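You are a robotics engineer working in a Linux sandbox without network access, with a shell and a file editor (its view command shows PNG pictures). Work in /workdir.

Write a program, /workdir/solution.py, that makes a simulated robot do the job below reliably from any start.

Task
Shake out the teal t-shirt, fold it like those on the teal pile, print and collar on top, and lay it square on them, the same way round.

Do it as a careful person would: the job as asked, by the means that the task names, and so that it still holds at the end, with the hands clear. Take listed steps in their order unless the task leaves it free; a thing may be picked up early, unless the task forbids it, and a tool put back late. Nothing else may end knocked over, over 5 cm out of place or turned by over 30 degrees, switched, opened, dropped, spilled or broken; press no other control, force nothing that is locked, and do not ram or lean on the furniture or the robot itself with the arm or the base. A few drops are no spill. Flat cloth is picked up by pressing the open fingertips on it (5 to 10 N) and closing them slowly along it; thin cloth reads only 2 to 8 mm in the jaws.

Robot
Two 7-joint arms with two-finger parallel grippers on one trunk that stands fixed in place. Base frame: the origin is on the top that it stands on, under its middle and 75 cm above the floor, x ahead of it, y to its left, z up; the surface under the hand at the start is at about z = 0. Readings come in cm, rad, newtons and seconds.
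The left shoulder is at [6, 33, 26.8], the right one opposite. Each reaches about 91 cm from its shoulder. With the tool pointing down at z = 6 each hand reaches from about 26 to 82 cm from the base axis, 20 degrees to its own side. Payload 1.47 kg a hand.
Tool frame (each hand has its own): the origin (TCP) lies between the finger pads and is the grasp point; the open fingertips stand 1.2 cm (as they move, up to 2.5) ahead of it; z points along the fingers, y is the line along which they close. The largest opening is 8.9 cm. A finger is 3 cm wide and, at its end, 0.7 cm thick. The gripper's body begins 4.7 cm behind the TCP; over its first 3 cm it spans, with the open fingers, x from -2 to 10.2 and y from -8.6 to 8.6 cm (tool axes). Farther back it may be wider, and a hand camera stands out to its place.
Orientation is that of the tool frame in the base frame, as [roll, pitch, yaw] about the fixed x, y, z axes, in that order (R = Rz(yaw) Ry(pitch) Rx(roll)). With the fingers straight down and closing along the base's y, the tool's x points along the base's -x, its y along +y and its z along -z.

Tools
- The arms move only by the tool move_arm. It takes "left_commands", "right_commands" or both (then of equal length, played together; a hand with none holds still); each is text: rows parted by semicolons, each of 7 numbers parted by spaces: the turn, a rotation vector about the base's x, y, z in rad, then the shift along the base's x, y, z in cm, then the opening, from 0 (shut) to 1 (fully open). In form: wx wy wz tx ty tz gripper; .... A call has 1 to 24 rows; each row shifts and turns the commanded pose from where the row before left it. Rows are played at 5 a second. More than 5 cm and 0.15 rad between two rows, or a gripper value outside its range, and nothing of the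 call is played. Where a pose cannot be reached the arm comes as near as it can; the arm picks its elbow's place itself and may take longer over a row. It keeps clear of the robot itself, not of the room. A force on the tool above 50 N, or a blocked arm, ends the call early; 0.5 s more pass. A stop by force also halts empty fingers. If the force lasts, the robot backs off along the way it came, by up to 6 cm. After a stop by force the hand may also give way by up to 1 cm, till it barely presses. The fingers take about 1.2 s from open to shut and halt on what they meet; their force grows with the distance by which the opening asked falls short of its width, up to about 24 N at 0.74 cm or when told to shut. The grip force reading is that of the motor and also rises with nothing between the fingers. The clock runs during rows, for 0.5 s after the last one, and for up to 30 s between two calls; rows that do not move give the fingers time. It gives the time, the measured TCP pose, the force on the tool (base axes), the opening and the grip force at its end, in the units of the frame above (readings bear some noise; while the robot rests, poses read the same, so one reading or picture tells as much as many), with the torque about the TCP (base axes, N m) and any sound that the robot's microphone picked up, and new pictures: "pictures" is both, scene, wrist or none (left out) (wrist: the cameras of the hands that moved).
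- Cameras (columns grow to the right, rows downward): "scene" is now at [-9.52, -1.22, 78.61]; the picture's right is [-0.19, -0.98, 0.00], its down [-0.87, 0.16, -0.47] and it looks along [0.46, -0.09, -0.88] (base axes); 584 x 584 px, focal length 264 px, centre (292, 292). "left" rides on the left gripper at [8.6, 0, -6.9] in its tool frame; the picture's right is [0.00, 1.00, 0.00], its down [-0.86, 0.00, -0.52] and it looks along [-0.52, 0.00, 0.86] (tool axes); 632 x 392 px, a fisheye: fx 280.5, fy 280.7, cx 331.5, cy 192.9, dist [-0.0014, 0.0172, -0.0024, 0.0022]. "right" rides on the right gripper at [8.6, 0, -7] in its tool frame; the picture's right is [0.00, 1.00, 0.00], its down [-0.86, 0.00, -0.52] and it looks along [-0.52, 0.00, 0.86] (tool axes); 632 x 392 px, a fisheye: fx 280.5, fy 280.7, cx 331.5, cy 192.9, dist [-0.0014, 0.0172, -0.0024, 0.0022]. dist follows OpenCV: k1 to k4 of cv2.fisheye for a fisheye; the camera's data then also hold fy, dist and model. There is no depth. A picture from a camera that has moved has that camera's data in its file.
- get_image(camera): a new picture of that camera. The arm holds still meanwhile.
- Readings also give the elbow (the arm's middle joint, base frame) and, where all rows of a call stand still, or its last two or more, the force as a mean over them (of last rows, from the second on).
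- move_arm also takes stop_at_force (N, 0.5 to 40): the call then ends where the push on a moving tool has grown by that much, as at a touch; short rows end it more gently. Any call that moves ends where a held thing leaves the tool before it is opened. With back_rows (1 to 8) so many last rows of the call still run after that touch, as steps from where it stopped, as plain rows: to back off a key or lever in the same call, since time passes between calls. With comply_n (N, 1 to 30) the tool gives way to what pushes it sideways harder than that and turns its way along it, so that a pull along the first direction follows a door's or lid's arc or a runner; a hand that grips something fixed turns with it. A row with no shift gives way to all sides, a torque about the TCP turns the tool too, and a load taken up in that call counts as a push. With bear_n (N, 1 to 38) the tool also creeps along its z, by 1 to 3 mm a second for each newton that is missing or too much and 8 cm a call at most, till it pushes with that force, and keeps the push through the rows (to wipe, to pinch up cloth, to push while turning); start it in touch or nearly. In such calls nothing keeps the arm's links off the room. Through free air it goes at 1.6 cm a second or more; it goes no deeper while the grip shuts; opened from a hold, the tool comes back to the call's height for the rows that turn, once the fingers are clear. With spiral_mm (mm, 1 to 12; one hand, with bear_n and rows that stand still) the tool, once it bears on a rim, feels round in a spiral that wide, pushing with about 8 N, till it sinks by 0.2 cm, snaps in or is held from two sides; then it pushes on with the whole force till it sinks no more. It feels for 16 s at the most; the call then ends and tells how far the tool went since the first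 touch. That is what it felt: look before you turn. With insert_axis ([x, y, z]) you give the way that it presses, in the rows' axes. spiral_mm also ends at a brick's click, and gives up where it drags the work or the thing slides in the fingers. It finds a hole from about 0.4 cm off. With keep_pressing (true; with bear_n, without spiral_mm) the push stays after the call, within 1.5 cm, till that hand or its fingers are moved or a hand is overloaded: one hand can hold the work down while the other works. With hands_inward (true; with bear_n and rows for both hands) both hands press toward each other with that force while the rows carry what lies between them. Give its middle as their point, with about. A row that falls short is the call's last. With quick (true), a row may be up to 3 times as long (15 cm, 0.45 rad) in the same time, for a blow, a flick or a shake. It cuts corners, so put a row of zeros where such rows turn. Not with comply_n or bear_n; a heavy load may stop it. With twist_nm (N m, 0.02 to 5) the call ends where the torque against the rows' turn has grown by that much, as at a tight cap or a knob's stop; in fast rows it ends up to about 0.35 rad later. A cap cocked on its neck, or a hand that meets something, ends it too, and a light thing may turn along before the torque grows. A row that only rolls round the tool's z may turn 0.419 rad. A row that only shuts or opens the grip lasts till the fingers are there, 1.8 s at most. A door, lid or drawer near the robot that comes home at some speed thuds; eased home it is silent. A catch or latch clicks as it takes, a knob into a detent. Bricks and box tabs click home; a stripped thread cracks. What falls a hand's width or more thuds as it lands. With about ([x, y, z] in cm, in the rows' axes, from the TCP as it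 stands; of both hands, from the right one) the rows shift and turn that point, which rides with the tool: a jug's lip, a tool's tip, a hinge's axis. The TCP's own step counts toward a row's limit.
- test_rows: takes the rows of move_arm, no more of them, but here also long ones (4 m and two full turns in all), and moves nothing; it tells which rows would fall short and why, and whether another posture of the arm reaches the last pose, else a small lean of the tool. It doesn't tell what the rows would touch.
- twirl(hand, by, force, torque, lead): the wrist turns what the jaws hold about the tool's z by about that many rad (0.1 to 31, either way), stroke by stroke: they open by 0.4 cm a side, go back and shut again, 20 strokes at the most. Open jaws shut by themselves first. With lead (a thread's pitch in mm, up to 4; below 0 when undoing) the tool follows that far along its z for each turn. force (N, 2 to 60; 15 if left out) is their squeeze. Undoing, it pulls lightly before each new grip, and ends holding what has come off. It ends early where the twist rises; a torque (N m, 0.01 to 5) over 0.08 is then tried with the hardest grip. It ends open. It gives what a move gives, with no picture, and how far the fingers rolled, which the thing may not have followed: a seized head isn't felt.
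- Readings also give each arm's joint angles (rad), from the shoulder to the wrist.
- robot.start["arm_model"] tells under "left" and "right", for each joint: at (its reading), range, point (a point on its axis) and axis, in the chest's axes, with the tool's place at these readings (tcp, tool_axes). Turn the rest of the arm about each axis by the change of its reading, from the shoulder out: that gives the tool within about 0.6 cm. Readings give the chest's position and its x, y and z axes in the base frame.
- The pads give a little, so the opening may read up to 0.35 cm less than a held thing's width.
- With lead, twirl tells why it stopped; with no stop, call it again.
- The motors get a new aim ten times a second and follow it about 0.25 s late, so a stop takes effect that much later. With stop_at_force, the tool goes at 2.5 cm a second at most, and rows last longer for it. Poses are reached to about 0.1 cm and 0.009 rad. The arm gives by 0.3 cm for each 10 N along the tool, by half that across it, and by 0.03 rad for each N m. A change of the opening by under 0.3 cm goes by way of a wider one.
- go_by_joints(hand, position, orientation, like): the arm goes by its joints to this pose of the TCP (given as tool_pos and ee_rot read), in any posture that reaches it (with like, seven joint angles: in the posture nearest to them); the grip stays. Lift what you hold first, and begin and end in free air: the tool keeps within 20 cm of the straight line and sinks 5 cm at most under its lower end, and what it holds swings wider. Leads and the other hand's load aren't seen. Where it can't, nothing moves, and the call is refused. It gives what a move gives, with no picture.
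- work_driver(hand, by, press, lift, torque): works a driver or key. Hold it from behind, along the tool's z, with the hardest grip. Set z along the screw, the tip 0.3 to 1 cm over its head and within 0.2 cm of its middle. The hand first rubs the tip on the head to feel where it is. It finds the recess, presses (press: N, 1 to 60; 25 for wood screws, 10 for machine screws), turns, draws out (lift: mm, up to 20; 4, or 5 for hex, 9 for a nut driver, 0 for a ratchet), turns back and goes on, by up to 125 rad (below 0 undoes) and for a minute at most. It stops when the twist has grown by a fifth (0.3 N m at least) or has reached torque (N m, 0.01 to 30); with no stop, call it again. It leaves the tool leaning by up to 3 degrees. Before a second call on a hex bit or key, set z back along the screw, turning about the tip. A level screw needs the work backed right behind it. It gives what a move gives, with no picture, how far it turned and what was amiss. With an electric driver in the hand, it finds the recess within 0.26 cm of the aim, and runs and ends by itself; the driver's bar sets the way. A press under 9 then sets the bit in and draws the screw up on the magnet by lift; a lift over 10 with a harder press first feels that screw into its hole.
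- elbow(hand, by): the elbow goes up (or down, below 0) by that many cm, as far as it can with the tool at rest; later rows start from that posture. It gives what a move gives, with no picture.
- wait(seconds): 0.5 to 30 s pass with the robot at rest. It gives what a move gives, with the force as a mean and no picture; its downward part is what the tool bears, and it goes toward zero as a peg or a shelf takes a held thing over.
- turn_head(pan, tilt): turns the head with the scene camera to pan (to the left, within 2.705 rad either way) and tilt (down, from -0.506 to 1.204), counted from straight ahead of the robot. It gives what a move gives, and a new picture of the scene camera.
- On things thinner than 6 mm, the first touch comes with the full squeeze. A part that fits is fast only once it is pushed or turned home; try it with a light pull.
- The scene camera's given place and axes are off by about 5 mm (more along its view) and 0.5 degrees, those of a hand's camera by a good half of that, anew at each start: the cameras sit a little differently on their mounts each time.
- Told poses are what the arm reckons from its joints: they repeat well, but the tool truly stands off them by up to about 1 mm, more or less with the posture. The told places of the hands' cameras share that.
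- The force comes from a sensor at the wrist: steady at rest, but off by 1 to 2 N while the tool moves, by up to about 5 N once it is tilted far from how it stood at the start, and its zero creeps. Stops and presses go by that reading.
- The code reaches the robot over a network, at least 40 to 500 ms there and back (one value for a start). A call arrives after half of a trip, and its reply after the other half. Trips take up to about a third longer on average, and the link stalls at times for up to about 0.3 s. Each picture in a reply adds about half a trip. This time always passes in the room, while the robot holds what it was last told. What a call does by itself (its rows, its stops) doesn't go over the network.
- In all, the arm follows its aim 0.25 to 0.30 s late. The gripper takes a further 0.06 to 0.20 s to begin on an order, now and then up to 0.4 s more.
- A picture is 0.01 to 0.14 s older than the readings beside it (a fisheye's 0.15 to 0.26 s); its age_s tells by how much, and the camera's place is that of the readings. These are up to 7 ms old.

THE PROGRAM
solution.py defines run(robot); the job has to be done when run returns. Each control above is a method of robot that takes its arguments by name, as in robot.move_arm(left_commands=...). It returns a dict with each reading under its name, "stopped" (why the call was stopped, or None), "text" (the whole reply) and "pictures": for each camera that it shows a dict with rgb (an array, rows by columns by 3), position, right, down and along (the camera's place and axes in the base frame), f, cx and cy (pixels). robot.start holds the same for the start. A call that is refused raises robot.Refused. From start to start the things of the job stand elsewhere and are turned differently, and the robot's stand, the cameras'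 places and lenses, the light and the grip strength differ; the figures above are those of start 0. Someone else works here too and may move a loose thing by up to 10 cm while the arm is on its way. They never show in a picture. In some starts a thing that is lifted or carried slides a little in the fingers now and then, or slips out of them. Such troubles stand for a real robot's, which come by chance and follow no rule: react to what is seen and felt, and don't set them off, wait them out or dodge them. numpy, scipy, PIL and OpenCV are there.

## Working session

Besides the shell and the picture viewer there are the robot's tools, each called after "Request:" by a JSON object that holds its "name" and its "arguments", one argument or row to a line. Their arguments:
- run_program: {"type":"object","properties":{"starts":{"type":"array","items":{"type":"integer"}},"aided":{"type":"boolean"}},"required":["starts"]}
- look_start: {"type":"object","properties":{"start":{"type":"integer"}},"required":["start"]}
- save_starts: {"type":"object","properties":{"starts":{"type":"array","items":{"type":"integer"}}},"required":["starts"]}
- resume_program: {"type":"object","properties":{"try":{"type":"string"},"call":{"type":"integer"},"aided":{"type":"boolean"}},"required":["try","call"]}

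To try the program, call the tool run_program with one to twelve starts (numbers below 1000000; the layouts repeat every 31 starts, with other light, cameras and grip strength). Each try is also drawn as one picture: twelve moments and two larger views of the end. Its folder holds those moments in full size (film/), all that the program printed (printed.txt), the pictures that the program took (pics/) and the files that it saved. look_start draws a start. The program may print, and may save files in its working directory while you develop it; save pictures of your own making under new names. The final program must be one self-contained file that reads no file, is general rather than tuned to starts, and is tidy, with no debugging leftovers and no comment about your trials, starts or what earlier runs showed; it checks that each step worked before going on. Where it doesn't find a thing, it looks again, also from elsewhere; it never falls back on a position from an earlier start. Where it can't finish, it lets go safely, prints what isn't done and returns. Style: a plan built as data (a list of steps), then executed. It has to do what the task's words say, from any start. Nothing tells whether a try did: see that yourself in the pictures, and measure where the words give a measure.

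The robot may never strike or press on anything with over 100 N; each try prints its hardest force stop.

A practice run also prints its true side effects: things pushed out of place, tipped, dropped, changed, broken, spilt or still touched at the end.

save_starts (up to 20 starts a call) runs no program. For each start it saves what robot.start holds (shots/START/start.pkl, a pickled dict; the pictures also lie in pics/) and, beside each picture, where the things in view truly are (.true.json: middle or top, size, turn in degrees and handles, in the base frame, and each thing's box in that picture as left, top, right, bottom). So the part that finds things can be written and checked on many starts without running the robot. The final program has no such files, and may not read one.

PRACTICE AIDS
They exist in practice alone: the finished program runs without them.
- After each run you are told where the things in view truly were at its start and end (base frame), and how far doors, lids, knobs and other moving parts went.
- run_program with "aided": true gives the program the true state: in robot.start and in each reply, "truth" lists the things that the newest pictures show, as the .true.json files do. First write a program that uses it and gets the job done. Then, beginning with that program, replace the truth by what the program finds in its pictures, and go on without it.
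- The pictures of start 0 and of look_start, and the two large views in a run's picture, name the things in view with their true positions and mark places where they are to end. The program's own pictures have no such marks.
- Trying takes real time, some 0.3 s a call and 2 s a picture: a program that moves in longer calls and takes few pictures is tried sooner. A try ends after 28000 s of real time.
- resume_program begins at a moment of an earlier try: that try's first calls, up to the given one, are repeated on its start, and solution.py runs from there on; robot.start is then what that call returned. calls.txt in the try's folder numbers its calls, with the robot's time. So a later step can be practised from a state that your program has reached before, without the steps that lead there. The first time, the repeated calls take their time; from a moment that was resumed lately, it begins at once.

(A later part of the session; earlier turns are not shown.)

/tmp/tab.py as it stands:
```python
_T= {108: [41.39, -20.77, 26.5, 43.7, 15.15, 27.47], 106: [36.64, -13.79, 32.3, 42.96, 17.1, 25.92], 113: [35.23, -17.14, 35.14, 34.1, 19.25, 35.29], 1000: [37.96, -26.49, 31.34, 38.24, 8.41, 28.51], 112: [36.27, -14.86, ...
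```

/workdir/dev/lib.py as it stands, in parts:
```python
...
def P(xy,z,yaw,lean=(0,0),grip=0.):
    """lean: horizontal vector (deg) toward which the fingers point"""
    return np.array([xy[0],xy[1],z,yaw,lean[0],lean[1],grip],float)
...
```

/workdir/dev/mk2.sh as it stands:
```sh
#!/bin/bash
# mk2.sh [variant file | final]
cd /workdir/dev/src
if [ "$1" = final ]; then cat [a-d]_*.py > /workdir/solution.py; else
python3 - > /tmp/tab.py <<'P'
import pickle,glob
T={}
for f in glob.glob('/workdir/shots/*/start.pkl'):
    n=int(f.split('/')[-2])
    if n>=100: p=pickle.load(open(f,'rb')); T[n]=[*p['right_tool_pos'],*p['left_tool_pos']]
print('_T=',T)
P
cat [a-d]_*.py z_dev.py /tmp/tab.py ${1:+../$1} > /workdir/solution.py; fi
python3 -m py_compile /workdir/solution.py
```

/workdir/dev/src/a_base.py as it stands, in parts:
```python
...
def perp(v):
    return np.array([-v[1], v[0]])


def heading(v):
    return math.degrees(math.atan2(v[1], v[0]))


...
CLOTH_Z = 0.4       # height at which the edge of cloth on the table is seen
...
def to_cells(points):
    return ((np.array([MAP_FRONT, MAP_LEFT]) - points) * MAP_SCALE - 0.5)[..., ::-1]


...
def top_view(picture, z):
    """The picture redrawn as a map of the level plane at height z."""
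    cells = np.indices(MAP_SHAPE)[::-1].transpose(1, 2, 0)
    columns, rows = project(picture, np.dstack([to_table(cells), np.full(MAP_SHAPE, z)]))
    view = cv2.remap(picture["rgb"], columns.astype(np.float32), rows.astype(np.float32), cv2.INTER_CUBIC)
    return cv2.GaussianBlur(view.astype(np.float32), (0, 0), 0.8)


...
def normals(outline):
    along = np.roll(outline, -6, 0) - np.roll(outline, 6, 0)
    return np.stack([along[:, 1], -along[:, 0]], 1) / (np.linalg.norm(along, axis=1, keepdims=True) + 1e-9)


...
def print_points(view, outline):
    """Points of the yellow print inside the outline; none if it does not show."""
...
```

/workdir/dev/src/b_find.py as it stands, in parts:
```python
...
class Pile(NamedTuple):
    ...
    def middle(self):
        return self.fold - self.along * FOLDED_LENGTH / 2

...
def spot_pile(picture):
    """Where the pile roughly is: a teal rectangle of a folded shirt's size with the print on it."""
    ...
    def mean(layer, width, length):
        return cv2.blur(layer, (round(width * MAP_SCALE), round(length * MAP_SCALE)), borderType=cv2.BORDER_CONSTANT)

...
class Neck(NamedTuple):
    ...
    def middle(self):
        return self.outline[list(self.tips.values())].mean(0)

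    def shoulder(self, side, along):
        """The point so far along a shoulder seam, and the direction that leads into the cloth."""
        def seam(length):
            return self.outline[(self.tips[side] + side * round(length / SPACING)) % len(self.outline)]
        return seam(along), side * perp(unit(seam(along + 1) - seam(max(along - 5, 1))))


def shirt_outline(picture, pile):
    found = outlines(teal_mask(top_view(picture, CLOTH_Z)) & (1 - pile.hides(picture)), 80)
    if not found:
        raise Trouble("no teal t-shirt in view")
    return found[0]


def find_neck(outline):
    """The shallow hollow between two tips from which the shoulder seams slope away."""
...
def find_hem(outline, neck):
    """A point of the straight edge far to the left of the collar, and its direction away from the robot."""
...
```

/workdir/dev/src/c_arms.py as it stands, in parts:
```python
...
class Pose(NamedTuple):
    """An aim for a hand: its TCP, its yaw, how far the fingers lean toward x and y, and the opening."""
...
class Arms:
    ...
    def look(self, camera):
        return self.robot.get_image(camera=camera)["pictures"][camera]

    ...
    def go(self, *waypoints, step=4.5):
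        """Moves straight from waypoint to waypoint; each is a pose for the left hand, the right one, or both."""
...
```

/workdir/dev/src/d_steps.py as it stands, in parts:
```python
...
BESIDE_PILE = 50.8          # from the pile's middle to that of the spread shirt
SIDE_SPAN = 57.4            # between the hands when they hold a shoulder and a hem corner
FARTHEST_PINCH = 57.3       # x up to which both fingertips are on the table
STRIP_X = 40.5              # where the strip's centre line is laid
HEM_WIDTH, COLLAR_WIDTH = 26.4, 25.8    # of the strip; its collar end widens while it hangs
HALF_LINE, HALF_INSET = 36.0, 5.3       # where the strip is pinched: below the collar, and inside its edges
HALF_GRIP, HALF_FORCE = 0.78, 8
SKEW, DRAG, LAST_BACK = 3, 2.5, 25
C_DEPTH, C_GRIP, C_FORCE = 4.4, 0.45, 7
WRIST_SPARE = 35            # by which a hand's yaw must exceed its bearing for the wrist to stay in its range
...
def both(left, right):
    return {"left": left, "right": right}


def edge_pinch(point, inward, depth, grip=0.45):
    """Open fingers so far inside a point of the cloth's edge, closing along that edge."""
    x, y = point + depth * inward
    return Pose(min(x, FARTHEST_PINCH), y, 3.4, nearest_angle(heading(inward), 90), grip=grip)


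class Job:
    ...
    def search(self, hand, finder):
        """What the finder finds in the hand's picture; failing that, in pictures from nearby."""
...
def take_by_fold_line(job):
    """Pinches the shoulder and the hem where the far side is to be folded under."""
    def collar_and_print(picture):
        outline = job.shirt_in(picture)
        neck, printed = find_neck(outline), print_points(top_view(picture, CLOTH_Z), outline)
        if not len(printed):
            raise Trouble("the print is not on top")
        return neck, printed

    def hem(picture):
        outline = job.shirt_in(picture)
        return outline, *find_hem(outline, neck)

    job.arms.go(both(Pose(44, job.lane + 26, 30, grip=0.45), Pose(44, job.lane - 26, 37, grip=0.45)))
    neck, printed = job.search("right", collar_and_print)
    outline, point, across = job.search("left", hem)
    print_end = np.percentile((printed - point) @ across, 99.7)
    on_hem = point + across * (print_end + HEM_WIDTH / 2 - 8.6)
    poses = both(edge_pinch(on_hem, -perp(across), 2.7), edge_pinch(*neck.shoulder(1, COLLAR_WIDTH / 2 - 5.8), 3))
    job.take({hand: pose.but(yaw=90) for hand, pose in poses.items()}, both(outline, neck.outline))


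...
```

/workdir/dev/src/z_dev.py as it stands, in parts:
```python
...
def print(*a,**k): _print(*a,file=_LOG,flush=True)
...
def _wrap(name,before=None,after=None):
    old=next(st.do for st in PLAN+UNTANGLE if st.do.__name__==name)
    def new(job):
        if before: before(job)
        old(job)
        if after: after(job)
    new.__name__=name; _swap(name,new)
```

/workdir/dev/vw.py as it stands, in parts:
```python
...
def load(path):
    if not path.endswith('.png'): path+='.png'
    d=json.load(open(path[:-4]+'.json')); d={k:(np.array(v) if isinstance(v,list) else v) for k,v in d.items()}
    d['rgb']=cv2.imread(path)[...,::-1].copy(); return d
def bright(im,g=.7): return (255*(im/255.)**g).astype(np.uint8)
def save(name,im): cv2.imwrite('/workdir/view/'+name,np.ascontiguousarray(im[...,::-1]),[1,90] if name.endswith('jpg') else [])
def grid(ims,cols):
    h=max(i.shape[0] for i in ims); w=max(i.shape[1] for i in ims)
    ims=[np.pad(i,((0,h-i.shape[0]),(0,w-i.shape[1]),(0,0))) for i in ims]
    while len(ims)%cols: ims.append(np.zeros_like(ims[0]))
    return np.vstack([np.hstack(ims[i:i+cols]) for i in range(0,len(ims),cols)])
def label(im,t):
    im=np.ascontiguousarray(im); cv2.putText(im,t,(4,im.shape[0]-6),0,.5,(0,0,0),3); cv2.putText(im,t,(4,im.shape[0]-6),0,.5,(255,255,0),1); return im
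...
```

View /workdir/view/v.jpg

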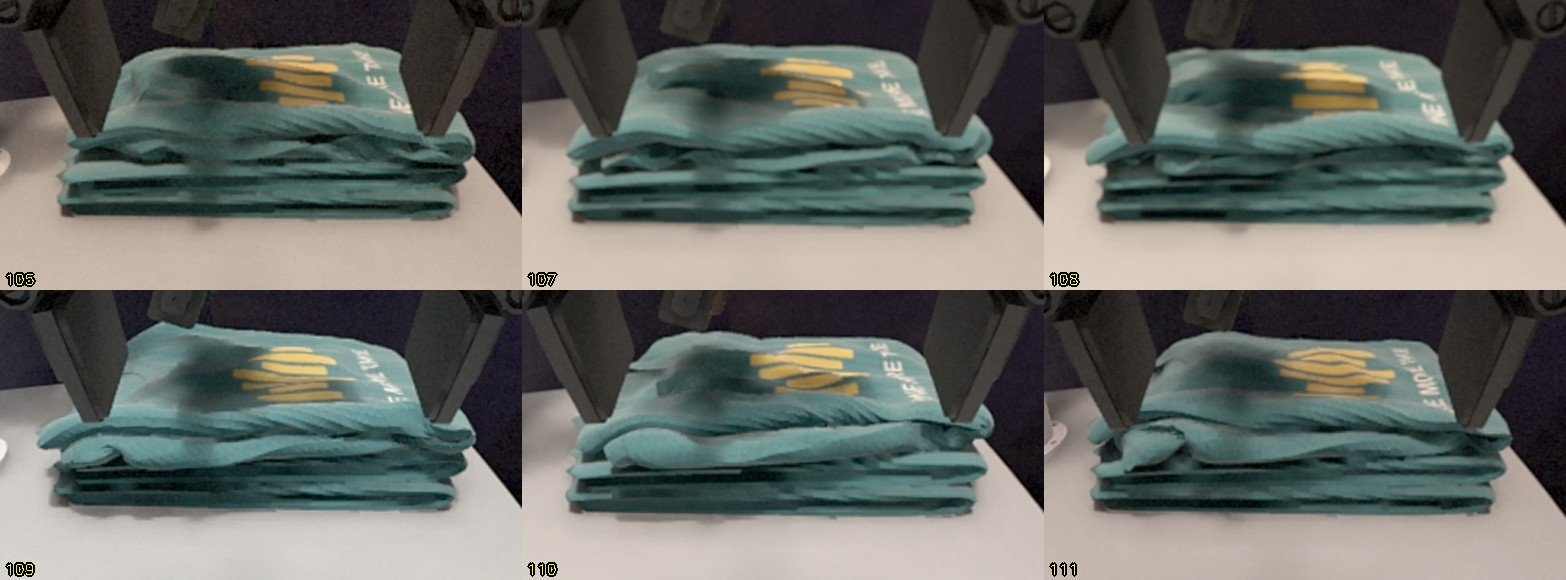

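```bash
cd /workdir; python3 - <<'P'
import re,glob,json,numpy as np
np.set_printoptions(precision=1,suppress=True,linewidth=200)
for s in (105,107,109,110,111):
    L=open(f'runs/016_start{s}/log.txt').read().split('\n'); print('==',s,[l for l in L if l.startswith('strip')][0])
    tag=''
    for l in L:
        if l.startswith('#'): tag=' '.join(l.split()[2:4]) if 'look' not in l else 'look'; hands=re.findall(r' [lr](\[[^\]]*\])',l)
        if 'truth' in l and any(k in tag for k in ('fold_','half','halve','lay_on')):
            t=json.loads(l[9:]); print(tag[:22].ljust(22),*hands,'hem',*np.array(t['own_corners'][:2]),'slv',*np.array(t['own_corners'][2:]),'neck',np.array(t['neck']),t['top_z'])
P
```

```text
== 105 strip collar [ 41.9 -47.2] dir 89.5 L 68.5 8:-11.9/14.0 20:-11.5/14.8 35:-11.7/15.0 50:-11.9/14.9 63:-12.0/15.0
take_by_fold_line :    [44.  15.4 30. ] [ 44.  -36.5  36.9] hem [60.7 21.  -1.6] [19.3 20.7  0.4] slv [ 37.7 -30.6   1. ] [ 62.2 -32.4 -14.5] neck [ 38.5 -43.5   0.2] 2.6
take_by_fold_line :    [55.8 17.7  3.4] [ 51.5 -40.2   3.4] hem [60.7 21.  -1.6] [19.3 20.7  0.4] slv [ 37.7 -30.6   1. ] [ 62.2 -32.4 -14.5] neck [ 38.5 -43.5   0.2] 2.6
take_by_fold_line pinc [55.8 17.7  2.7] [ 51.8 -40.1   2.7] hem [60.4 21.4  0. ] [20.7 21.1  0.4] slv [ 38.9 -30.5   1.1] [ 62.5 -33.8 -13.3] neck [ 41.2 -44.1   0.2] 2.6
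fold_sides :           [49.3 18.6 53.5] [ 49.3 -41.5  53.5] hem [50.2 21.9 45.9] [50.9 19.5 15.3] slv [ 47.  -32.9   5.3] [ 53.2 -32.5  30. ] neck [ 49.9 -45.6  40.2] 52.4
fold_sides :           [28.1 18.5 31.1] [ 28.3 -41.7  30.7] hem [27.  21.9 23.4] [35.2 19.7  0.2] slv [ 45.6 -32.4   0.1] [ 30.1 -32.4   7.3] neck [ 27.9 -45.8  17.6] 30.3
fold_sides :           [54.6 18.4  4.5] [ 54.3 -41.5   4.4] hem [48.3 21.9  0.5] [35.8 19.8  0.2] slv [ 46.2 -32.1   0.1] [ 33.1 -32.3   0.7] neck [ 42.1 -46.    0.8] 3.8
fold_sides :           [54.6 18.4  4.5] [ 54.2 -41.6   4.6] hem [48.2 21.7  0.5] [35.8 19.8  0.2] slv [ 46.3 -32.    0.1] [ 33.1 -32.2   0.6] neck [ 41.7 -45.9   0.2] 2.8
fold_sides :           [57.5 18.5  9. ] [ 57.3 -41.6   8.9] hem [48.2 21.7  0.5] [35.8 19.8  0.2] slv [ 46.3 -32.    0.1] [ 33.1 -32.2   0.6] neck [ 41.7 -45.9   0.2] 2.8
take_by_half_line :    [45.1 40.3 38. ] [ 49.  -11.6  36.1] hem [48.2 21.7  0.5] [35.8 19.8  0.2] slv [ 46.3 -32.    0.1] [ 33.1 -32.2   0.6] neck [ 41.7 -45.9   0.2] 2.8
take_by_half_line :    [ 32.  -11.7   3.9] [ 49.1 -10.7   3.7] hem [48.2 21.7  0.5] [35.8 19.8  0.2] slv [ 46.3 -32.    0.1] [ 33.1 -32.2   0.6] neck [ 41.7 -45.9   0.2] 2.8
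take_by_half_line pinc [ 32.6 -11.7   3.1] [ 49.  -10.8   3.1] hem [48.1 19.2  0.5] [35.6 17.   0.2] slv [ 47.  -29.2   0.1] [ 33.6 -29.6   0.6] neck [ 42.6 -43.    0.2] 3.6
halve :                [ 28.6 -10.1  41.6] [ 46. -11.  42.] hem [46.4 -9.1  8.6] [ 32.8 -10.4  10. ] slv [ 36.8 -11.8  15.4] [ 31.1 -14.2  19. ] neck [ 37.6 -15.    7.2] 42.3
halve elbow:           [ 28.7 -10.1  41.5] [ 46.  -11.1  42. ] hem [46.5 -8.9  8.6] [ 32.7 -10.3   9.9] slv [ 36.9 -11.9  15.3] [ 31.2 -14.2  18.9] neck [ 37.7 -15.1   7.1] 42.3
lay_on_pile :          [28.9 24.7 44. ] [38.2 10.9 44.4] hem [40.6 12.3 11. ] [31.3 21.7 12.5] slv [32.4 17.5 17.8] [27.2 20.7 21.3] neck [30.  15.   9.6] 44.8
lay_on_pile :          [21.5 49.2 42.4] [20.4 31.1 42.5] hem [20.  35.7  9.7] [18.2 44.8 11. ] slv [17.  40.8 16.6] [15.2 45.6 20.1] neck [11.9 38.9  9.3] 43.6
lay_on_pile elbow:     [21.5 49.3 42.4] [20.4 31.  42.5] hem [22.  36.2  9.7] [20.1 44.8 11. ] slv [18.3 41.  16.4] [16.3 45.7 20. ] neck [13.8 39.   9. ] 43.6
lay_on_pile :          [53.  49.9  8.7] [52.2 31.6  8.5] hem [26.2 35.8  4.1] [28.6 46.   4.1] slv [30.4 41.6  4.4] [30.9 46.8  6.6] neck [20.5 41.2  5.2] 9.9
lay_on_pile :          [52.9 50.1  8.8] [52.4 31.5  8.4] hem [26.2 35.7  4.1] [28.6 45.9  4.1] slv [30.4 41.6  4.4] [30.8 46.8  6.6] neck [20.4 41.4  5.1] 8.8
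lay_on_pile :          [55.  51.1 15.6] [51.2 26.5 14.4] hem [26.2 35.7  4.1] [28.6 45.9  4.1] slv [30.4 41.6  4.4] [30.8 46.8  6.6] neck [20.4 41.4  5.1] 9.0
== 107 strip collar [ 41.5 -46.2] dir 89.0 L 68.0 8:-11.9/13.4 20:-11.7/14.4 35:-11.6/14.9 50:-11.8/14.4 63:-11.9/13.8
take_by_fold_line :    [44.  16.1 30. ] [ 44.  -35.9  36.9] hem [60.9 20.2 -4.8] [20.5 23.   0.9] slv [ 37.3 -29.2   1.1] [ 62.2 -34.1 -13.7] neck [ 37.2 -43.    0.2] 2.0
take_by_fold_line :    [57.3 17.3  3.4] [ 50.1 -40.4   3.4] hem [60.9 20.2 -4.8] [20.5 23.   0.9] slv [ 37.3 -29.2   1.1] [ 62.2 -34.1 -13.7] neck [ 37.2 -43.    0.2] 2.0
take_by_fold_line pinc [57.6 17.2  2.8] [ 50.4 -40.5   2.8] hem [60.5 20.7 -3.5] [22.3 23.5  0.9] slv [ 38.2 -29.1   1.2] [ 62.2 -35.2 -13.1] neck [ 39.2 -43.6   0.2] 2.1
fold_sides :           [49.3 19.3 53.5] [ 49.2 -40.8  53.5] hem [51.  23.3 44.5] [49.  20.9 15.2] slv [ 47.4 -31.5   4.9] [ 52.8 -31.2  28.8] neck [ 50.  -44.4  39.8] 52.5
fold_sides :           [28.  19.1 31. ] [ 28.2 -41.   30.6] hem [27.2 23.2 21.9] [35.2 21.1  0.2] slv [ 46.  -31.4   0.3] [ 29.7 -31.2   6.1] neck [ 27.  -44.6  17.3] 30.2
fold_sides :           [54.7 19.2  4.5] [ 54.4 -40.9   4.5] hem [47.6 23.   0.7] [37.1 20.7  0.2] slv [ 47.3 -31.6   0.1] [ 32.2 -30.7   0.5] neck [ 41.8 -44.7   0.6] 3.9
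fold_sides :           [54.6 19.3  4.5] [ 54.3 -41.    4.6] hem [47.6 22.8  0.6] [37.  20.7  0.2] slv [ 47.3 -31.5   0.1] [ 32.2 -30.7   0.5] neck [ 41.4 -44.6   0.2] 2.7
fold_sides :           [57.5 19.1  9. ] [ 57.2 -41.    8.9] hem [47.6 22.8  0.6] [37.  20.7  0.2] slv [ 47.3 -31.5   0.1] [ 32.2 -30.7   0.5] neck [ 41.4 -44.6   0.2] 2.7
take_by_half_line :    [45. 41. 38.] [ 49.1 -10.9  36. ] hem [47.6 22.8  0.6] [37.  20.7  0.2] slv [ 47.3 -31.5   0.1] [ 32.2 -30.7   0.5] neck [ 41.4 -44.6   0.2] 2.7
take_by_half_line :    [ 32.3 -10.6   3.8] [48.9 -9.9  3.8] hem [47.6 22.8  0.6] [37.  20.7  0.2] slv [ 47.3 -31.5   0.1] [ 32.2 -30.7   0.5] neck [ 41.4 -44.6   0.2] 2.7
take_by_half_line pinc [ 32.6 -10.6   3.1] [48.9 -9.9  3.1] hem [47.1 19.9  0.6] [36.6 17.6  0.2] slv [ 47.8 -28.7   0.1] [ 32.7 -28.3   0.5] neck [ 42.3 -41.9   0.2] 3.6
halve :                [28.8 -9.  41.6] [45.9 -9.9 42. ] hem [45.6 -7.9  8.6] [34.1 -9.7 10.2] slv [ 38.3 -10.7  16.4] [ 31.4 -12.9  18.6] neck [ 37.5 -13.2   7.6] 42.4
halve elbow:           [28.8 -9.1 41.6] [45.9 -9.9 41.9] hem [45.6 -7.9  8.5] [33.9 -9.6 10.1] slv [ 38.3 -10.9  16.3] [ 31.4 -13.   18.5] neck [ 37.4 -13.2   7.5] 42.3
lay_on_pile :          [28.9 25.4 44.1] [38.1 11.4 44.4] hem [39.5 14.5 10.9] [31.  22.1 12.7] slv [32.2 17.6 18.6] [27.2 21.3 21. ] neck [31.  17.5 10. ] 44.9
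lay_on_pile :          [21.  49.8 42.3] [19.8 31.9 42.5] hem [21.3 36.3  9.7] [16.8 44.2 11.2] slv [15.9 40.4 17.5] [14.8 45.8 19.8] neck [13.8 40.   9.4] 43.8
lay_on_pile :          [34.5 50.1 22.2] [33.5 32.2 22.3] hem [22.3 36.4  5. ] [18.5 44.   4.7] slv [22.2 40.5  6.1] [20.9 46.2  7. ] neck [17.3 40.1  1.8] 23.4
lay_on_pile :          [52.5 50.5  8.7] [51.8 32.2  8.4] hem [25.  35.3  4.1] [24.8 44.7  5.3] slv [29.3 41.2  6.2] [29.9 46.6  5.8] neck [20.7 40.5  4.2] 9.9
lay_on_pile :          [52.5 50.7  8.8] [52.1 32.   8.3] hem [25.  35.3  4.1] [24.8 44.7  5.3] slv [29.2 41.1  6.1] [29.8 46.7  5.8] neck [20.7 40.5  4.2] 8.9
lay_on_pile :          [54.5 51.5 15.7] [50.8 27.1 14.4] hem [25.  35.3  4.1] [24.8 44.7  5.3] slv [29.2 41.1  6.1] [29.8 46.7  5.8] neck [20.7 40.5  4.2] 8.9
== 109 strip collar [ 41.4 -46.3] dir 88.5 L 68.8 8:-11.8/14.3 20:-11.3/15.2 35:-11.3/15.7 50:-11.4/15.1 63:-11.8/14.5
take_by_fold_line :    [44.  16.6 30. ] [ 44.1 -35.4  37.1] hem [61.2 20.  -2.9] [20.4 22.4  0.6] slv [ 36.6 -29.8   1.1] [ 62.  -33.7 -13.2] neck [ 36.6 -42.9   0.2] 2.3
take_by_fold_line :    [57.1 17.3  3.4] [ 49.3 -40.    3.4] hem [61.2 20.  -2.9] [20.4 22.4  0.6] slv [ 36.6 -29.8   1.1] [ 62.  -33.7 -13.2] neck [ 36.6 -42.9   0.2] 2.3
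take_by_fold_line pinc [57.3 17.3  2.7] [ 49.5 -40.    2.7] hem [60.2 20.  -1.1] [22.  22.7  0.6] slv [ 37.6 -29.7   1.1] [ 62.2 -34.9 -12.2] neck [ 38.4 -43.2   0.2] 2.2
fold_sides :           [49.3 19.6 53.4] [ 49.3 -40.2  53.5] hem [50.7 22.7 45.9] [48.3 19.8 14.8] slv [ 47.6 -32.    5.4] [ 53.6 -30.9  29. ] neck [ 50.1 -44.5  40.1] 52.4
fold_sides :           [27.9 19.6 31.2] [ 28.8 -40.3  29.6] hem [26.7 22.7 23.7] [36.2 20.6  0.2] slv [ 45.6 -31.    0.1] [ 30.3 -30.3   5.4] neck [ 27.9 -44.7  16.8] 30.4
fold_sides :           [54.7 19.6  4.4] [ 53.9 -40.3   4.5] hem [48.5 22.8  0.5] [37.5 20.4  0.2] slv [ 46.7 -30.8   0.1] [ 32.5 -30.2   0.6] neck [ 41.8 -44.9   0.2] 3.7
fold_sides :           [54.6 19.5  4.5] [ 53.7 -40.3   4.6] hem [48.3 22.9  0.5] [37.5 20.4  0.2] slv [ 46.7 -30.8   0.1] [ 32.4 -30.2   0.6] neck [ 41.5 -44.9   0.2] 3.1
fold_sides :           [57.6 19.6  9. ] [ 56.8 -40.3   8.9] hem [48.3 22.9  0.5] [37.5 20.4  0.2] slv [ 46.7 -30.8   0.1] [ 32.4 -30.2   0.6] neck [ 41.5 -44.9   0.2] 2.7
take_by_half_line :    [45.  41.4 38. ] [ 49.  -10.4  36. ] hem [48.3 22.9  0.5] [37.5 20.4  0.2] slv [ 46.7 -30.8   0.1] [ 32.4 -30.2   0.6] neck [ 41.5 -44.9   0.2] 2.7
take_by_half_line :    [ 31.4 -10.4   3.9] [ 49.  -10.1   3.7] hem [48.3 22.9  0.5] [37.5 20.4  0.2] slv [ 46.7 -30.8   0.1] [ 32.4 -30.2   0.6] neck [ 41.5 -44.9   0.2] 2.7
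take_by_half_line pinc [ 31.5 -10.8   3.1] [49.1 -9.9  3.1] hem [47.4 20.1  0.5] [36.5 17.2  0.2] slv [ 47.2 -28.4   0.1] [ 32.6 -27.7   0.6] neck [ 41.9 -42.4   0.2] 3.9
halve :                [27.7 -9.1 41.6] [ 46.  -10.1  41.9] hem [47.7 -8.6  8.1] [ 32.9 -10.    9.7] slv [ 38.6 -10.8  16.4] [ 29.6 -12.8  20.2] neck [ 37.2 -13.3   7.3] 42.4
halve elbow:           [27.7 -9.  41.5] [ 46.  -10.1  41.9] hem [47.7 -8.8  8.1] [ 32.9 -10.3   9.7] slv [ 38.4 -10.5  16.4] [ 29.6 -12.8  20.1] neck [ 37.2 -13.3   7.3] 42.4
lay_on_pile :          [28.6 25.6 44. ] [38.4 10.8 44.4] hem [40.3 11.3 10.1] [30.7 22.1 12.1] slv [32.8 17.1 18.3] [26.8 22.4 22.4] neck [31.3 17.1  9.6] 44.8
lay_on_pile :          [21.  50.  42.4] [19.9 30.8 42.6] hem [19.8 33.   8.8] [17.5 45.  10.6] slv [16.6 40.  17.2] [15.7 47.2 21.1] neck [14.3 39.9  8.9] 43.6
lay_on_pile :          [52.5 50.6  8.7] [51.8 31.2  8.5] hem [22.6 31.   4.1] [23.6 46.   4.7] slv [28.7 39.9  4.7] [31.8 47.9  5.7] neck [19.5 40.3  4.1] 9.8
lay_on_pile :          [52.6 50.7  8.7] [51.9 31.3  8.4] hem [22.6 31.   4.1] [23.6 46.   4.6] slv [28.7 39.9  4.7] [31.7 47.9  5.8] neck [19.5 40.2  4.1] 8.9
lay_on_pile :          [54.5 51.8 15.7] [50.9 26.2 14.4] hem [22.6 31.   4.1] [23.6 46.   4.6] slv [28.7 39.9  4.7] [31.7 47.9  5.8] neck [19.5 40.2  4.1] 8.9
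== 110 strip collar [ 41.6 -46.8] dir 88.9 L 68.9 8:-12.1/13.2 20:-11.6/14.4 35:-11.8/14.7 50:-12.0/14.3 63:-12.2/13.9
take_by_fold_line :    [44.  15.6 29.9] [ 44.  -36.4  37. ] hem [61.1 19.1 -3.3] [20.4 22.1  0.3] slv [ 37.3 -30.2   1.1] [ 62.4 -34.5 -12.4] neck [ 36.1 -43.5   0.2] 2.3
take_by_fold_line :    [56.3 16.7  3.4] [ 48.2 -41.3   3.4] hem [61.1 19.1 -3.3] [20.4 22.1  0.3] slv [ 37.3 -30.2   1.1] [ 62.4 -34.5 -12.4] neck [ 36.1 -43.5   0.2] 2.3
take_by_fold_line pinc [56.6 16.5  2.7] [ 48.5 -41.4   2.7] hem [60.6 19.8 -1.1] [22.6 22.7  0.2] slv [ 38.  -30.    1.2] [ 62.7 -35.9 -11.2] neck [ 37.7 -43.9   0.2] 2.2
fold_sides :           [49.3 18.9 53.4] [ 49.3 -41.6  53.5] hem [50.3 22.3 46. ] [49.3 19.4 16.1] slv [ 46.6 -32.    5.7] [ 53.2 -31.9  29. ] neck [ 49.9 -45.1  40.1] 52.6
fold_sides :           [28.  18.9 31.1] [ 28.8 -41.6  29.5] hem [25.8 22.1 23.6] [34.6 20.3  0.2] slv [ 45.5 -31.3   0.6] [ 29.8 -31.4   5.3] neck [ 27.9 -44.9  16.4] 30.3
fold_sides :           [54.7 18.8  4.4] [ 53.8 -41.6   4.6] hem [48.9 22.3  0.5] [36.  20.1  0.2] slv [ 47.4 -31.5   0.1] [ 31.6 -31.4   1. ] neck [ 41.5 -45.1   0.2] 3.7
fold_sides :           [54.6 18.8  4.5] [ 53.8 -41.6   4.5] hem [48.7 22.3  0.5] [36.  20.1  0.2] slv [ 47.3 -31.4   0.1] [ 31.5 -31.4   1. ] neck [ 41.2 -45.2   0.2] 2.9
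fold_sides :           [57.6 18.9  9. ] [ 56.8 -41.6   8.9] hem [48.7 22.3  0.5] [36.  20.1  0.2] slv [ 47.3 -31.4   0.1] [ 31.5 -31.4   1. ] neck [ 41.2 -45.2   0.2] 2.8
take_by_half_line :    [45.  40.4 38. ] [ 49.  -11.4  36. ] hem [48.7 22.3  0.5] [36.  20.1  0.2] slv [ 47.3 -31.4   0.1] [ 31.5 -31.4   1. ] neck [ 41.2 -45.2   0.2] 2.8
take_by_half_line :    [ 32.2 -11.2   3.8] [ 49.6 -10.5   3.8] hem [48.7 22.3  0.5] [36.  20.1  0.2] slv [ 47.3 -31.4   0.1] [ 31.5 -31.4   1. ] neck [ 41.2 -45.2   0.2] 2.8
take_by_half_line pinc [ 32.7 -11.2   3. ] [ 49.7 -10.4   3.1] hem [48.6 19.4  0.5] [36.  17.2  0.2] slv [ 47.6 -28.6   0.1] [ 31.7 -28.6   1. ] neck [ 41.5 -42.4   0.2] 3.7
halve :                [28.9 -9.6 41.7] [ 46.7 -10.6  41.9] hem [50.9 -7.9  9.6] [34.2 -9.8  9.1] slv [ 37.5 -11.9  16.2] [ 29.2 -13.8  19.2] neck [ 34.8 -14.4   8.1] 42.1
halve elbow:           [28.9 -9.6 41.6] [ 46.7 -10.6  42. ] hem [51.2 -8.8  9.7] [34.5 -9.7  9.1] slv [ 37.8 -11.9  16.2] [ 29.5 -13.8  19.1] neck [ 35.2 -14.2   8.1] 42.3
lay_on_pile :          [28.7 25.3 44. ] [38.3 11.  44.4] hem [40.6  8.8 11.7] [32.4 21.7 11.5] slv [32.6 17.6 18.6] [26.1 22.3 21. ] neck [29.6 18.6 10.3] 44.8
lay_on_pile :          [21.  49.9 42.4] [20.  31.2 42.5] hem [20.2 32.4  9.5] [17.7 44.7 10. ] slv [15.3 42.  17.2] [14.4 48.1 19.9] neck [12.4 42.7  9.7] 43.5
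lay_on_pile elbow:     [21.  49.9 42.4] [19.9 31.2 42.5] hem [22.5 32.6  9.6] [19.7 44.9  9.9] slv [17.  41.9 17.1] [15.6 48.2 19.7] neck [14.9 42.9  9.3] 43.5
lay_on_pile :          [52.5 50.7  8.7] [51.8 31.8  8.6] hem [25.8 32.5  4.1] [26.1 45.5  4.7] slv [29.1 42.5  5.9] [29.7 48.1  7.5] neck [20.6 43.5  4.1] 9.9
lay_on_pile :          [52.5 50.8  8.8] [52.  31.7  8.2] hem [25.8 32.5  4.1] [26.1 45.5  4.6] slv [29.  42.4  5.8] [29.6 48.1  7.5] neck [20.6 43.5  4.1] 8.7
lay_on_pile :          [54.5 51.8 15.7] [50.9 26.8 14.4] hem [25.8 32.5  4.1] [26.1 45.5  4.6] slv [29.  42.4  5.8] [29.6 48.1  7.5] neck [20.6 43.5  4.1] 8.5
== 111 strip collar [ 41.7 -52.1] dir 88.9 L 67.4 8:-11.7/13.8 20:-11.2/14.5 35:-10.7/14.6 50:-10.9/14.3 63:-11.5/14.0
take_by_fold_line :    [44.  11.1 29.9] [ 44.1 -40.8  37. ] hem [61.4 12.9 -1.4] [20.5 17.1  0.5] slv [ 37.4 -34.8   1.2] [ 62.2 -37.5 -13.7] neck [ 37.5 -47.9   0.2] 2.5
take_by_fold_line :    [56.8 12.3  3.4] [ 50.3 -45.    3.4] hem [61.4 12.9 -1.4] [20.5 17.1  0.5] slv [ 37.4 -34.8   1.2] [ 62.2 -37.5 -13.7] neck [ 37.5 -47.9   0.2] 2.5
take_by_fold_line pinc [57.1 12.2  2.8] [ 50.7 -44.8   2.7] hem [60.9 13.   0.3] [22.2 17.5  0.5] slv [ 38.2 -34.5   1.3] [ 62.4 -39.2 -12.7] neck [ 39.5 -48.5   0.2] 2.8
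fold_sides :           [49.2 14.  53.4] [ 49.2 -45.7  53.6] hem [52.6 15.  48. ] [48.7 14.3 14.9] slv [ 48.1 -37.5   5. ] [ 53.5 -36.5  28.9] neck [ 49.7 -49.9  40. ] 52.4
fold_sides :           [28.  13.8 31.1] [ 28.3 -45.6  30.5] hem [28.6 15.  25.3] [35.  14.5  0.2] slv [ 45.8 -36.    0.1] [ 30.4 -36.3   6. ] neck [ 27.7 -50.   17.4] 30.1
fold_sides :           [54.8 14.   4.4] [ 54.4 -45.7   4.6] hem [50.6 16.7  0.4] [37.2 14.5  0.2] slv [ 46.9 -35.7   0.1] [ 32.2 -35.8   0.5] neck [ 42.1 -50.2   0.5] 3.5
fold_sides :           [54.6 13.9  4.5] [ 54.2 -45.7   4.4] hem [50.5 16.8  0.4] [37.2 14.5  0.2] slv [ 46.9 -35.7   0.1] [ 32.1 -35.7   0.5] neck [ 41.6 -50.1   0.2] 2.9
fold_sides :           [57.5 13.9  9. ] [ 57.3 -45.7   9.1] hem [50.5 16.8  0.4] [37.2 14.5  0.2] slv [ 46.9 -35.7   0.1] [ 32.1 -35.7   0.5] neck [ 41.6 -50.1   0.2] 2.9
take_by_half_line :    [45.  35.9 38. ] [ 49.  -15.9  36. ] hem [50.5 16.8  0.4] [37.2 14.5  0.2] slv [ 46.9 -35.7   0.1] [ 32.1 -35.7   0.5] neck [ 41.6 -50.1   0.2] 2.9
take_by_half_line :    [ 32.8 -16.3   3.8] [ 48.2 -15.8   3.7] hem [50.5 16.8  0.4] [37.2 14.5  0.2] slv [ 46.9 -35.7   0.1] [ 32.1 -35.7   0.5] neck [ 41.6 -50.1   0.2] 2.9
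take_by_half_line pinc [ 32.9 -16.6   3.1] [ 48.3 -15.7   3.2] hem [50.4 14.4  0.5] [37.  12.3  0.2] slv [ 47.3 -33.4   0.1] [ 32.4 -33.4   0.5] neck [ 42.  -47.7   0.2] 3.7
halve :                [ 29.2 -10.8  41.7] [ 45.2 -11.9  42. ] hem [ 49.  -11.2   8.9] [ 35.2 -11.3   9. ] slv [ 37.6 -12.4  15.9] [ 28.7 -14.4  20.6] neck [ 36.3 -15.4   7.6] 42.1
halve elbow:           [ 29.3 -10.7  41.6] [ 45.2 -11.9  42. ] hem [ 48.9 -10.8   8.9] [ 35.3 -11.2   8.9] slv [ 37.7 -12.3  15.8] [ 28.8 -14.3  20.6] neck [ 36.4 -15.3   7.5] 42.1
lay_on_pile :          [21.2 44.1 42.5] [19.9 27.6 42.7] hem [17.5 27.3  9.7] [17.8 38.1 10. ] slv [17.5 35.8 16.9] [15.9 43.7 21.6] neck [13.2 36.4  9.2] 43.2
lay_on_pile elbow:     [21.3 44.1 42.5] [19.9 27.6 42.7] hem [19.6 27.3  9.5] [20.6 38.3  9.8] slv [19.2 35.9 16.8] [17.3 43.8 21.4] neck [15.5 36.3  8.8] 43.2
lay_on_pile :          [52.6 44.7  8.8] [51.9 27.8  8.7] hem [24.6 25.9  5.4] [23.3 40.1  5.3] slv [29.9 36.7  5.5] [32.  44.3  7.1] neck [20.1 37.3  4.1] 9.5
lay_on_pile :          [52.7 44.6  8.7] [51.9 27.8  8.7] hem [24.6 25.9  5.3] [23.3 40.1  5.2] slv [29.9 36.7  5.5] [31.9 44.3  7.1] neck [20.1 37.3  4.1] 8.1
lay_on_pile :          [54.7 45.6 15.8] [50.9 22.8 14.7] hem [24.6 25.9  5.3] [23.3 40.1  5.2] slv [29.9 36.7  5.5] [31.9 44.3  7.1] neck [20.1 37.3  4.1] 8.1
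```

```bash
cd /workdir/dev; cat > e11.py <<'P'
import re,glob,json,numpy as np
from vw import *
exec(open('src/a_base.py').read()+open('src/b_find.py').read())
np.set_printoptions(precision=1,suppress=True,linewidth=200)
R=[]
for d in sorted(glob.glob('/workdir/runs/01[36]_start*')):
    L=open(d+'/log.txt').read().split('\n')
    k=[i for i,l in enumerate(L) if 'take_by_fold_line pinch' in l]
    f=[i for i,l in enumerate(L) if ' fold_sides :' in l]
    if not k or len(f)<4: continue
    def tr(i):
        return json.loads(L[i+1][9:]) if 'truth' in L[i+1] else None
    hand=lambda i:np.array([float(v) for v in re.search(r' l\[([^\]]*)\]',L[i])[1].split()])
    pre=[i for i,l in enumerate(L) if 'take_by_fold_line :' in l]
    t0,t1,t2=tr(pre[0]),tr(f[0]),tr(f[3])
    if not t0: print(d,'no truth'); continue
    pile=spot_pile(load(sorted(glob.glob(d+'/pics/*_scene.png'))[0]))
    pr,pl=(load(sorted(glob.glob(d+f'/pics/*_{c}.png'))[3]) for c in('right','left'))
    o=shirt_outline(pr,pile); neck=find_neck(o); P=print_points(top_view(pr,CLOTH_Z),o)
    ol=shirt_outline(pl,pile); point,across=find_hem(ol,neck)
    lo,hi=np.percentile(P[:,0],[.3,99.7]); c=np.array([(lo+hi)/2,P[:,1].mean()])
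    ax=np.linalg.svd(P-P.mean(0),full_matrices=False)[2][0]; ax*=np.sign(ax[0])
    hem=ol[(normals(ol)[:,1]>.7)&(ol[:,1]>neck.middle[1]+58)]
    px=hand(pre[-1])[0]; hang=hand(f[0])[2]-t1['own_corners'][0][2]; lie=53.4-t2['own_corners'][0][0]
    far=t0['own_corners'][0]; 
    print(d[-12:].ljust(12),'pinch %.1f hang %.1f lie %.1f | end %.1f'%(px,hang,lie,px+hang),'far',np.array(far),'print %.1f..%.1f axis %.1f'%(lo,hi,heading(ax)),'neck %.1f hemdir %.1f near %.1f'%(neck.middle[0],heading(across),hem[:,0].min()), 'nearflap %.1f'%(t2['own_corners'][1][0]-27), 'neck after %.1f'%t2['neck'][0])
    R.append([px+hang,hi,neck.middle[0],heading(across),hem[:,0].min(),heading(ax),px])
R=np.array(R); y=R[:,0]; print('sd',y.std(),y.mean())
for cols in ([1],[4],[6],[1,2],[1,3],[1,4],[1,5],[3,4],[1,3,4],[1,2,4]):
    A=np.c_[R[:,cols],np.ones(len(R))]; w=np.linalg.lstsq(A,y,rcond=None)[0]; print(cols,np.round(w,2).tolist(),round((y-A@w).std(),2))
for c in (1,4,6): print(c,(y-R[:,c]).mean(),(y-R[:,c]).std())
P
python3 e11.py
```

```text
s/013_start0 pinch 55.2 hang 6.5 lie 4.0 | end 61.7 far [61.7 20.1  0.1] print 36.4..49.4 axis -6.1 neck 37.0 hemdir -2.3 near 18.5 nearflap 8.9 neck after 40.8
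s/013_start1 pinch 52.6 hang 10.2 lie 7.5 | end 62.8 far [60.9 21.2 -2.5] print 35.6..48.6 axis -6.9 neck 36.8 hemdir 0.2 near 19.6 nearflap 9.9 neck after 41.0
/013_start10 pinch 55.6 hang 9.0 lie 6.7 | end 64.6 far [60.8 21.2 -4. ] print 36.4..49.2 axis -8.1 neck 37.0 hemdir -2.8 near 17.7 nearflap 8.0 neck after 40.8
/013_start11 pinch 56.1 hang 7.4 lie 5.2 | end 63.5 far [60.2 11.1 -2.6] print 36.2..49.9 axis -4.0 neck 37.8 hemdir -2.5 near 18.0 nearflap 9.9 neck after 41.4
s/013_start2 pinch 55.8 hang 8.9 lie 6.6 | end 64.7 far [61.1 22.  -4.1] print 36.6..49.4 axis -7.3 neck 36.8 hemdir -2.9 near 19.0 nearflap 9.0 neck after 41.8
s/013_start3 pinch 55.4 hang 10.3 lie 7.2 | end 65.7 far [61.  17.1 -4.1] print 36.8..49.2 axis -20.9 neck 36.5 hemdir -2.6 near 17.7 nearflap 10.1 neck after 42.1
s/013_start4 pinch 57.0 hang 8.8 lie 6.5 | end 65.8 far [60.4 11.3 -5.4] print 37.7..50.4 axis -10.0 neck 37.4 hemdir -3.1 near 18.9 nearflap 10.6 neck after 40.9
s/013_start6 pinch 56.2 hang 8.8 lie 6.2 | end 65.0 far [61.  20.  -4.6] print 37.1..50.1 axis -7.5 neck 37.4 hemdir -2.5 near 18.1 nearflap 9.2 neck after 41.0
s/013_start7 pinch 57.0 hang 8.8 lie 7.0 | end 65.8 far [60.4 17.  -5.2] print 35.4..51.2 axis -3.6 neck 38.6 hemdir -1.9 near 18.1 nearflap 8.2 neck after 41.6
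s/013_start8 pinch 56.4 hang 8.9 lie 5.9 | end 65.3 far [61.  11.7 -4.7] print 36.8..50.8 axis -5.2 neck 38.7 hemdir -1.9 near 18.4 nearflap 9.7 neck after 41.1
s/013_start9 pinch 54.2 hang 9.1 lie 11.0 | end 63.3 far [60.3 11.1 -2.6] print 35.8..48.4 axis -10.7 neck 35.9 hemdir -2.1 near 17.5 nearflap 9.6 neck after 41.0
016_start105 pinch 55.8 hang 7.6 lie 5.2 | end 63.4 far [60.7 21.  -1.6] print 36.6..50.8 axis -2.8 neck 38.8 hemdir -0.4 near 16.7 nearflap 8.8 neck after 41.7
016_start107 pinch 57.3 hang 9.0 lie 5.8 | end 66.3 far [60.9 20.2 -4.8] print 36.6..49.9 axis -6.2 neck 37.1 hemdir -3.9 near 19.9 nearflap 10.0 neck after 41.4
016_start108 pinch 56.4 hang 6.6 lie 3.2 | end 63.0 far [60.9 20.7 -1.5] print 35.6..49.1 axis -0.4 neck 37.3 hemdir -3.6 near 17.8 nearflap 10.0 neck after 41.1
016_start109 pinch 57.1 hang 7.5 lie 5.1 | end 64.6 far [61.2 20.  -2.9] print 35.8..49.6 axis -5.4 neck 36.7 hemdir -3.9 near 17.6 nearflap 10.5 neck after 41.5
016_start110 pinch 56.3 hang 7.4 lie 4.7 | end 63.7 far [61.1 19.1 -3.3] print 36.6..48.8 axis -9.5 neck 35.8 hemdir -4.0 near 18.4 nearflap 9.0 neck after 41.2
016_start111 pinch 56.8 hang 5.4 lie 2.9 | end 62.2 far [61.4 12.9 -1.4] print 36.2..49.6 axis -3.7 neck 37.4 hemdir -3.6 near 17.1 nearflap 10.2 neck after 41.6
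sd 1.3293076481873596 64.2
[1] [0.82, 23.22] 1.17
[4] [0.51, 54.92] 1.26
[6] [0.55, 33.56] 1.17
[1, 2] [2.51, -1.74, 4.01] 0.95
[1, 3] [0.89, -0.33, 19.25] 1.11
[1, 4] [0.88, 0.59, 9.83] 1.07
[1, 5] [1.16, -0.18, 5.37] 0.91
[3, 4] [-0.25, 0.51, 54.29] 1.23
[1, 3, 4] [0.94, -0.33, 0.59, 5.7] 1.0
[1, 2, 4] [2.37, -1.55, 0.43, -3.73] 0.89
1 14.529411764705879 1.1746161855648822
4 46.013753592137505 1.3243577003273614
6 8.247058823529409 1.2820560908436114
```

```bash
cd /workdir/dev; python3 - <<'P'
from vw import *
exec(open('src/a_base.py').read()+open('src/b_find.py').read())
ims=[]
for s in ('016_start107','016_start111','013_start1'):
    d=f'/workdir/runs/{s}'
    pile=spot_pile(load(sorted(glob.glob(d+'/pics/*_scene.png'))[0]))
    pr,pl=(load(sorted(glob.glob(d+f'/pics/*_{c}.png'))[3]) for c in('right','left'))
    v=top_view(pr,CLOTH_Z); o=shirt_outline(pr,pile); P=print_points(v,o)
    w=top_view(pl,CLOTH_Z); v=np.where(v.sum(2,keepdims=True)>3,v,w)
    v=np.ascontiguousarray(bright(np.clip(v,0,255).astype(np.uint8),.6))
    c=np.round(to_cells(P)).astype(int); v[c[::7,1],c[::7,0]]=(255,0,0)
    for x in range(20,61,10): r=int(to_cells(np.array([x,0.]))[1]); v[r,::3]=(255,255,255)
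    ims.append(label(cv2.resize(v[:320,200:780],None,fx=1.35,fy=1.35),s))
save('v.jpg',grid(ims,2))
P
```

```text
(no output)
```

View /workdir/view/v.jpg

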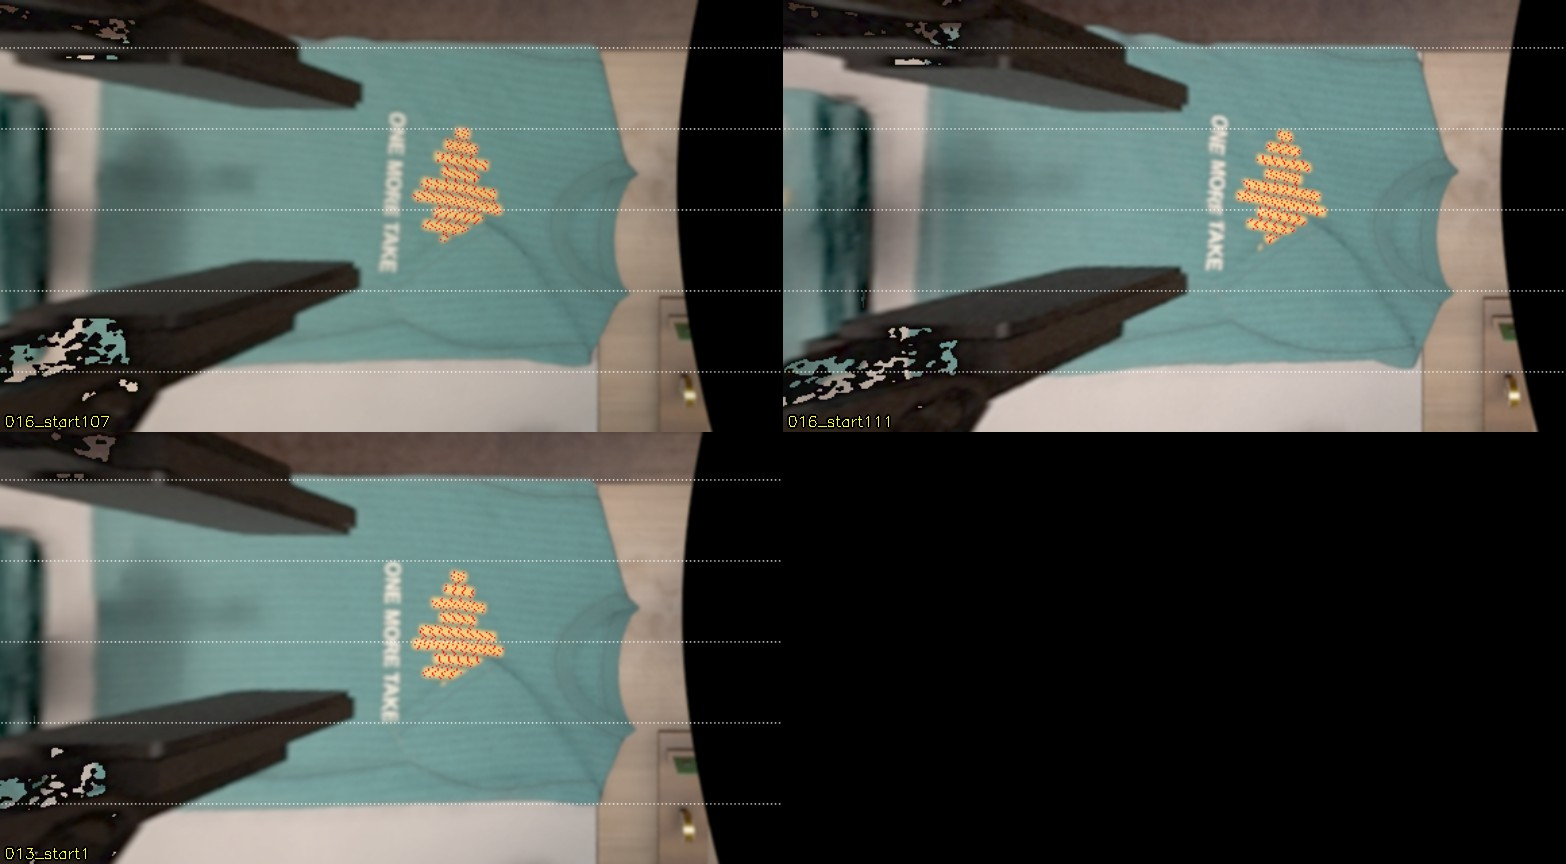

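```bash
cd /workdir/dev; python3 - <<'P'
f='src/d_steps.py'; s=open(f).read()
s=s.replace("SIDE_SPAN = 57.4 ","SIDE_SPAN = 55.8 ")
s=s.replace("C_DEPTH, C_GRIP, C_FORCE = 4.4, 0.45, 7","C_DEPTH, C_GRIP, C_FORCE = 5.2, 0.78, 7\nBEYOND_PRINT, ON_SEAM = 4.7, 8.2")
s=s.replace("""    print_end = np.percentile((printed - point) @ across, 99.7)
    on_hem = point + across * (print_end + HEM_WIDTH / 2 - 8.6)
    poses = both(edge_pinch(on_hem, -perp(across), 2.7), edge_pinch(*neck.shoulder(1, COLLAR_WIDTH / 2 - 5.8), 3))
""","""    on_hem = point + across * (np.percentile(printed[:, 0], 99.7) + BEYOND_PRINT - point[0]) / across[0]
    poses = both(edge_pinch(on_hem, -perp(across), 3, 0.5), edge_pinch(*neck.shoulder(1, ON_SEAM), 3))
""")
s=s.replace("HEM_WIDTH, COLLAR_WIDTH = 26.4, 25.8","HEM_WIDTH, COLLAR_WIDTH = 26.2, 25.4")
s=s.replace("HALF_LINE, HALF_INSET = 36.0, 5.3","HALF_LINE, HALF_INSET = 36.0, 5.0")
s=s.replace("HALF_GRIP, HALF_FORCE = 0.78, 8","HALF_GRIP, HALF_FORCE = 0.7, 7")
open(f,'w').write(s)
P
cat > v4.py <<'P'
def _variant(S,proxy):
    V=[{},dict(HALF_GRIP=.78,HALF_FORCE=8),dict(HALF_INSET=5.4),dict(HALF_INSET=4.6,HALF_GRIP=.62)][(S-105)%4]
    globals().update(V); print('variant',' '.join(f'{k[-5:]}={v}' for k,v in V.items()))
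    def hook(tag,name,kw):
        if tag in ('draw_out','take_off_pile'): raise _Enough
    proxy.hook=hook
    def side(job):
        a=job.arms; y=job.pile.middle[1]
        a.go({'right':Pose(38,y-27,15,90,0,25,1)}); a.look('right')
    _wrap('inspect',before=side)
P
./mk2.sh v4.py; cd /tmp; python3 /workdir/dev/fake3.py 107 0 | tail -3; grep -v '^#' log.txt | tail -4; grep pinch log.txt | cut -c1-150
```

```text
   !! right short 0.0 q7 2.75 q4 1.41
   !! right short 0.0 q7 2.74 q4 1.54
neck [ 37.  -44.6]
pile [53.83, 41.93] 0.69
strip collar [ 40.7 -46.2] dir 89.4 L 68.4 8:-12.9/13.1 20:-12.8/13.5 35:-13.1/13.9 50:-13.3/13.7 63:-13.3/13.8
The shirt lies folded on the pile.
#9 [9.6/0] take_by_side pinch: l[31.6 12.7  3.4] w0.70 F[0. 0. 0.] e[ 9 30 56] q7 -0.9 r[ 43.8 -26.7   3.4] w0.70 F[0. 0. 0.] e[ 14 -32  55] q7 1.7 
#21 [29.6/1] take_by_fold_line pinch: l[54.  18.2  3.4] w0.70 F[0. 0. 0.] e[22 28 52] q7 -1.3 r[ 51.4 -39.3   3.4] w0.70 F[0. 0. 0.] e[ 20 -35  53] q7
#33 [51.6/1] take_by_half_line pinch: l[ 32.2 -10.5   3.8] w0.70 F[0. 0. 0.] e[14 19 52] q7 1.4 r[49.4 -9.8  3.8] w0.70 F[0. 0. 0.] e[ 22 -25  51] q7 
```

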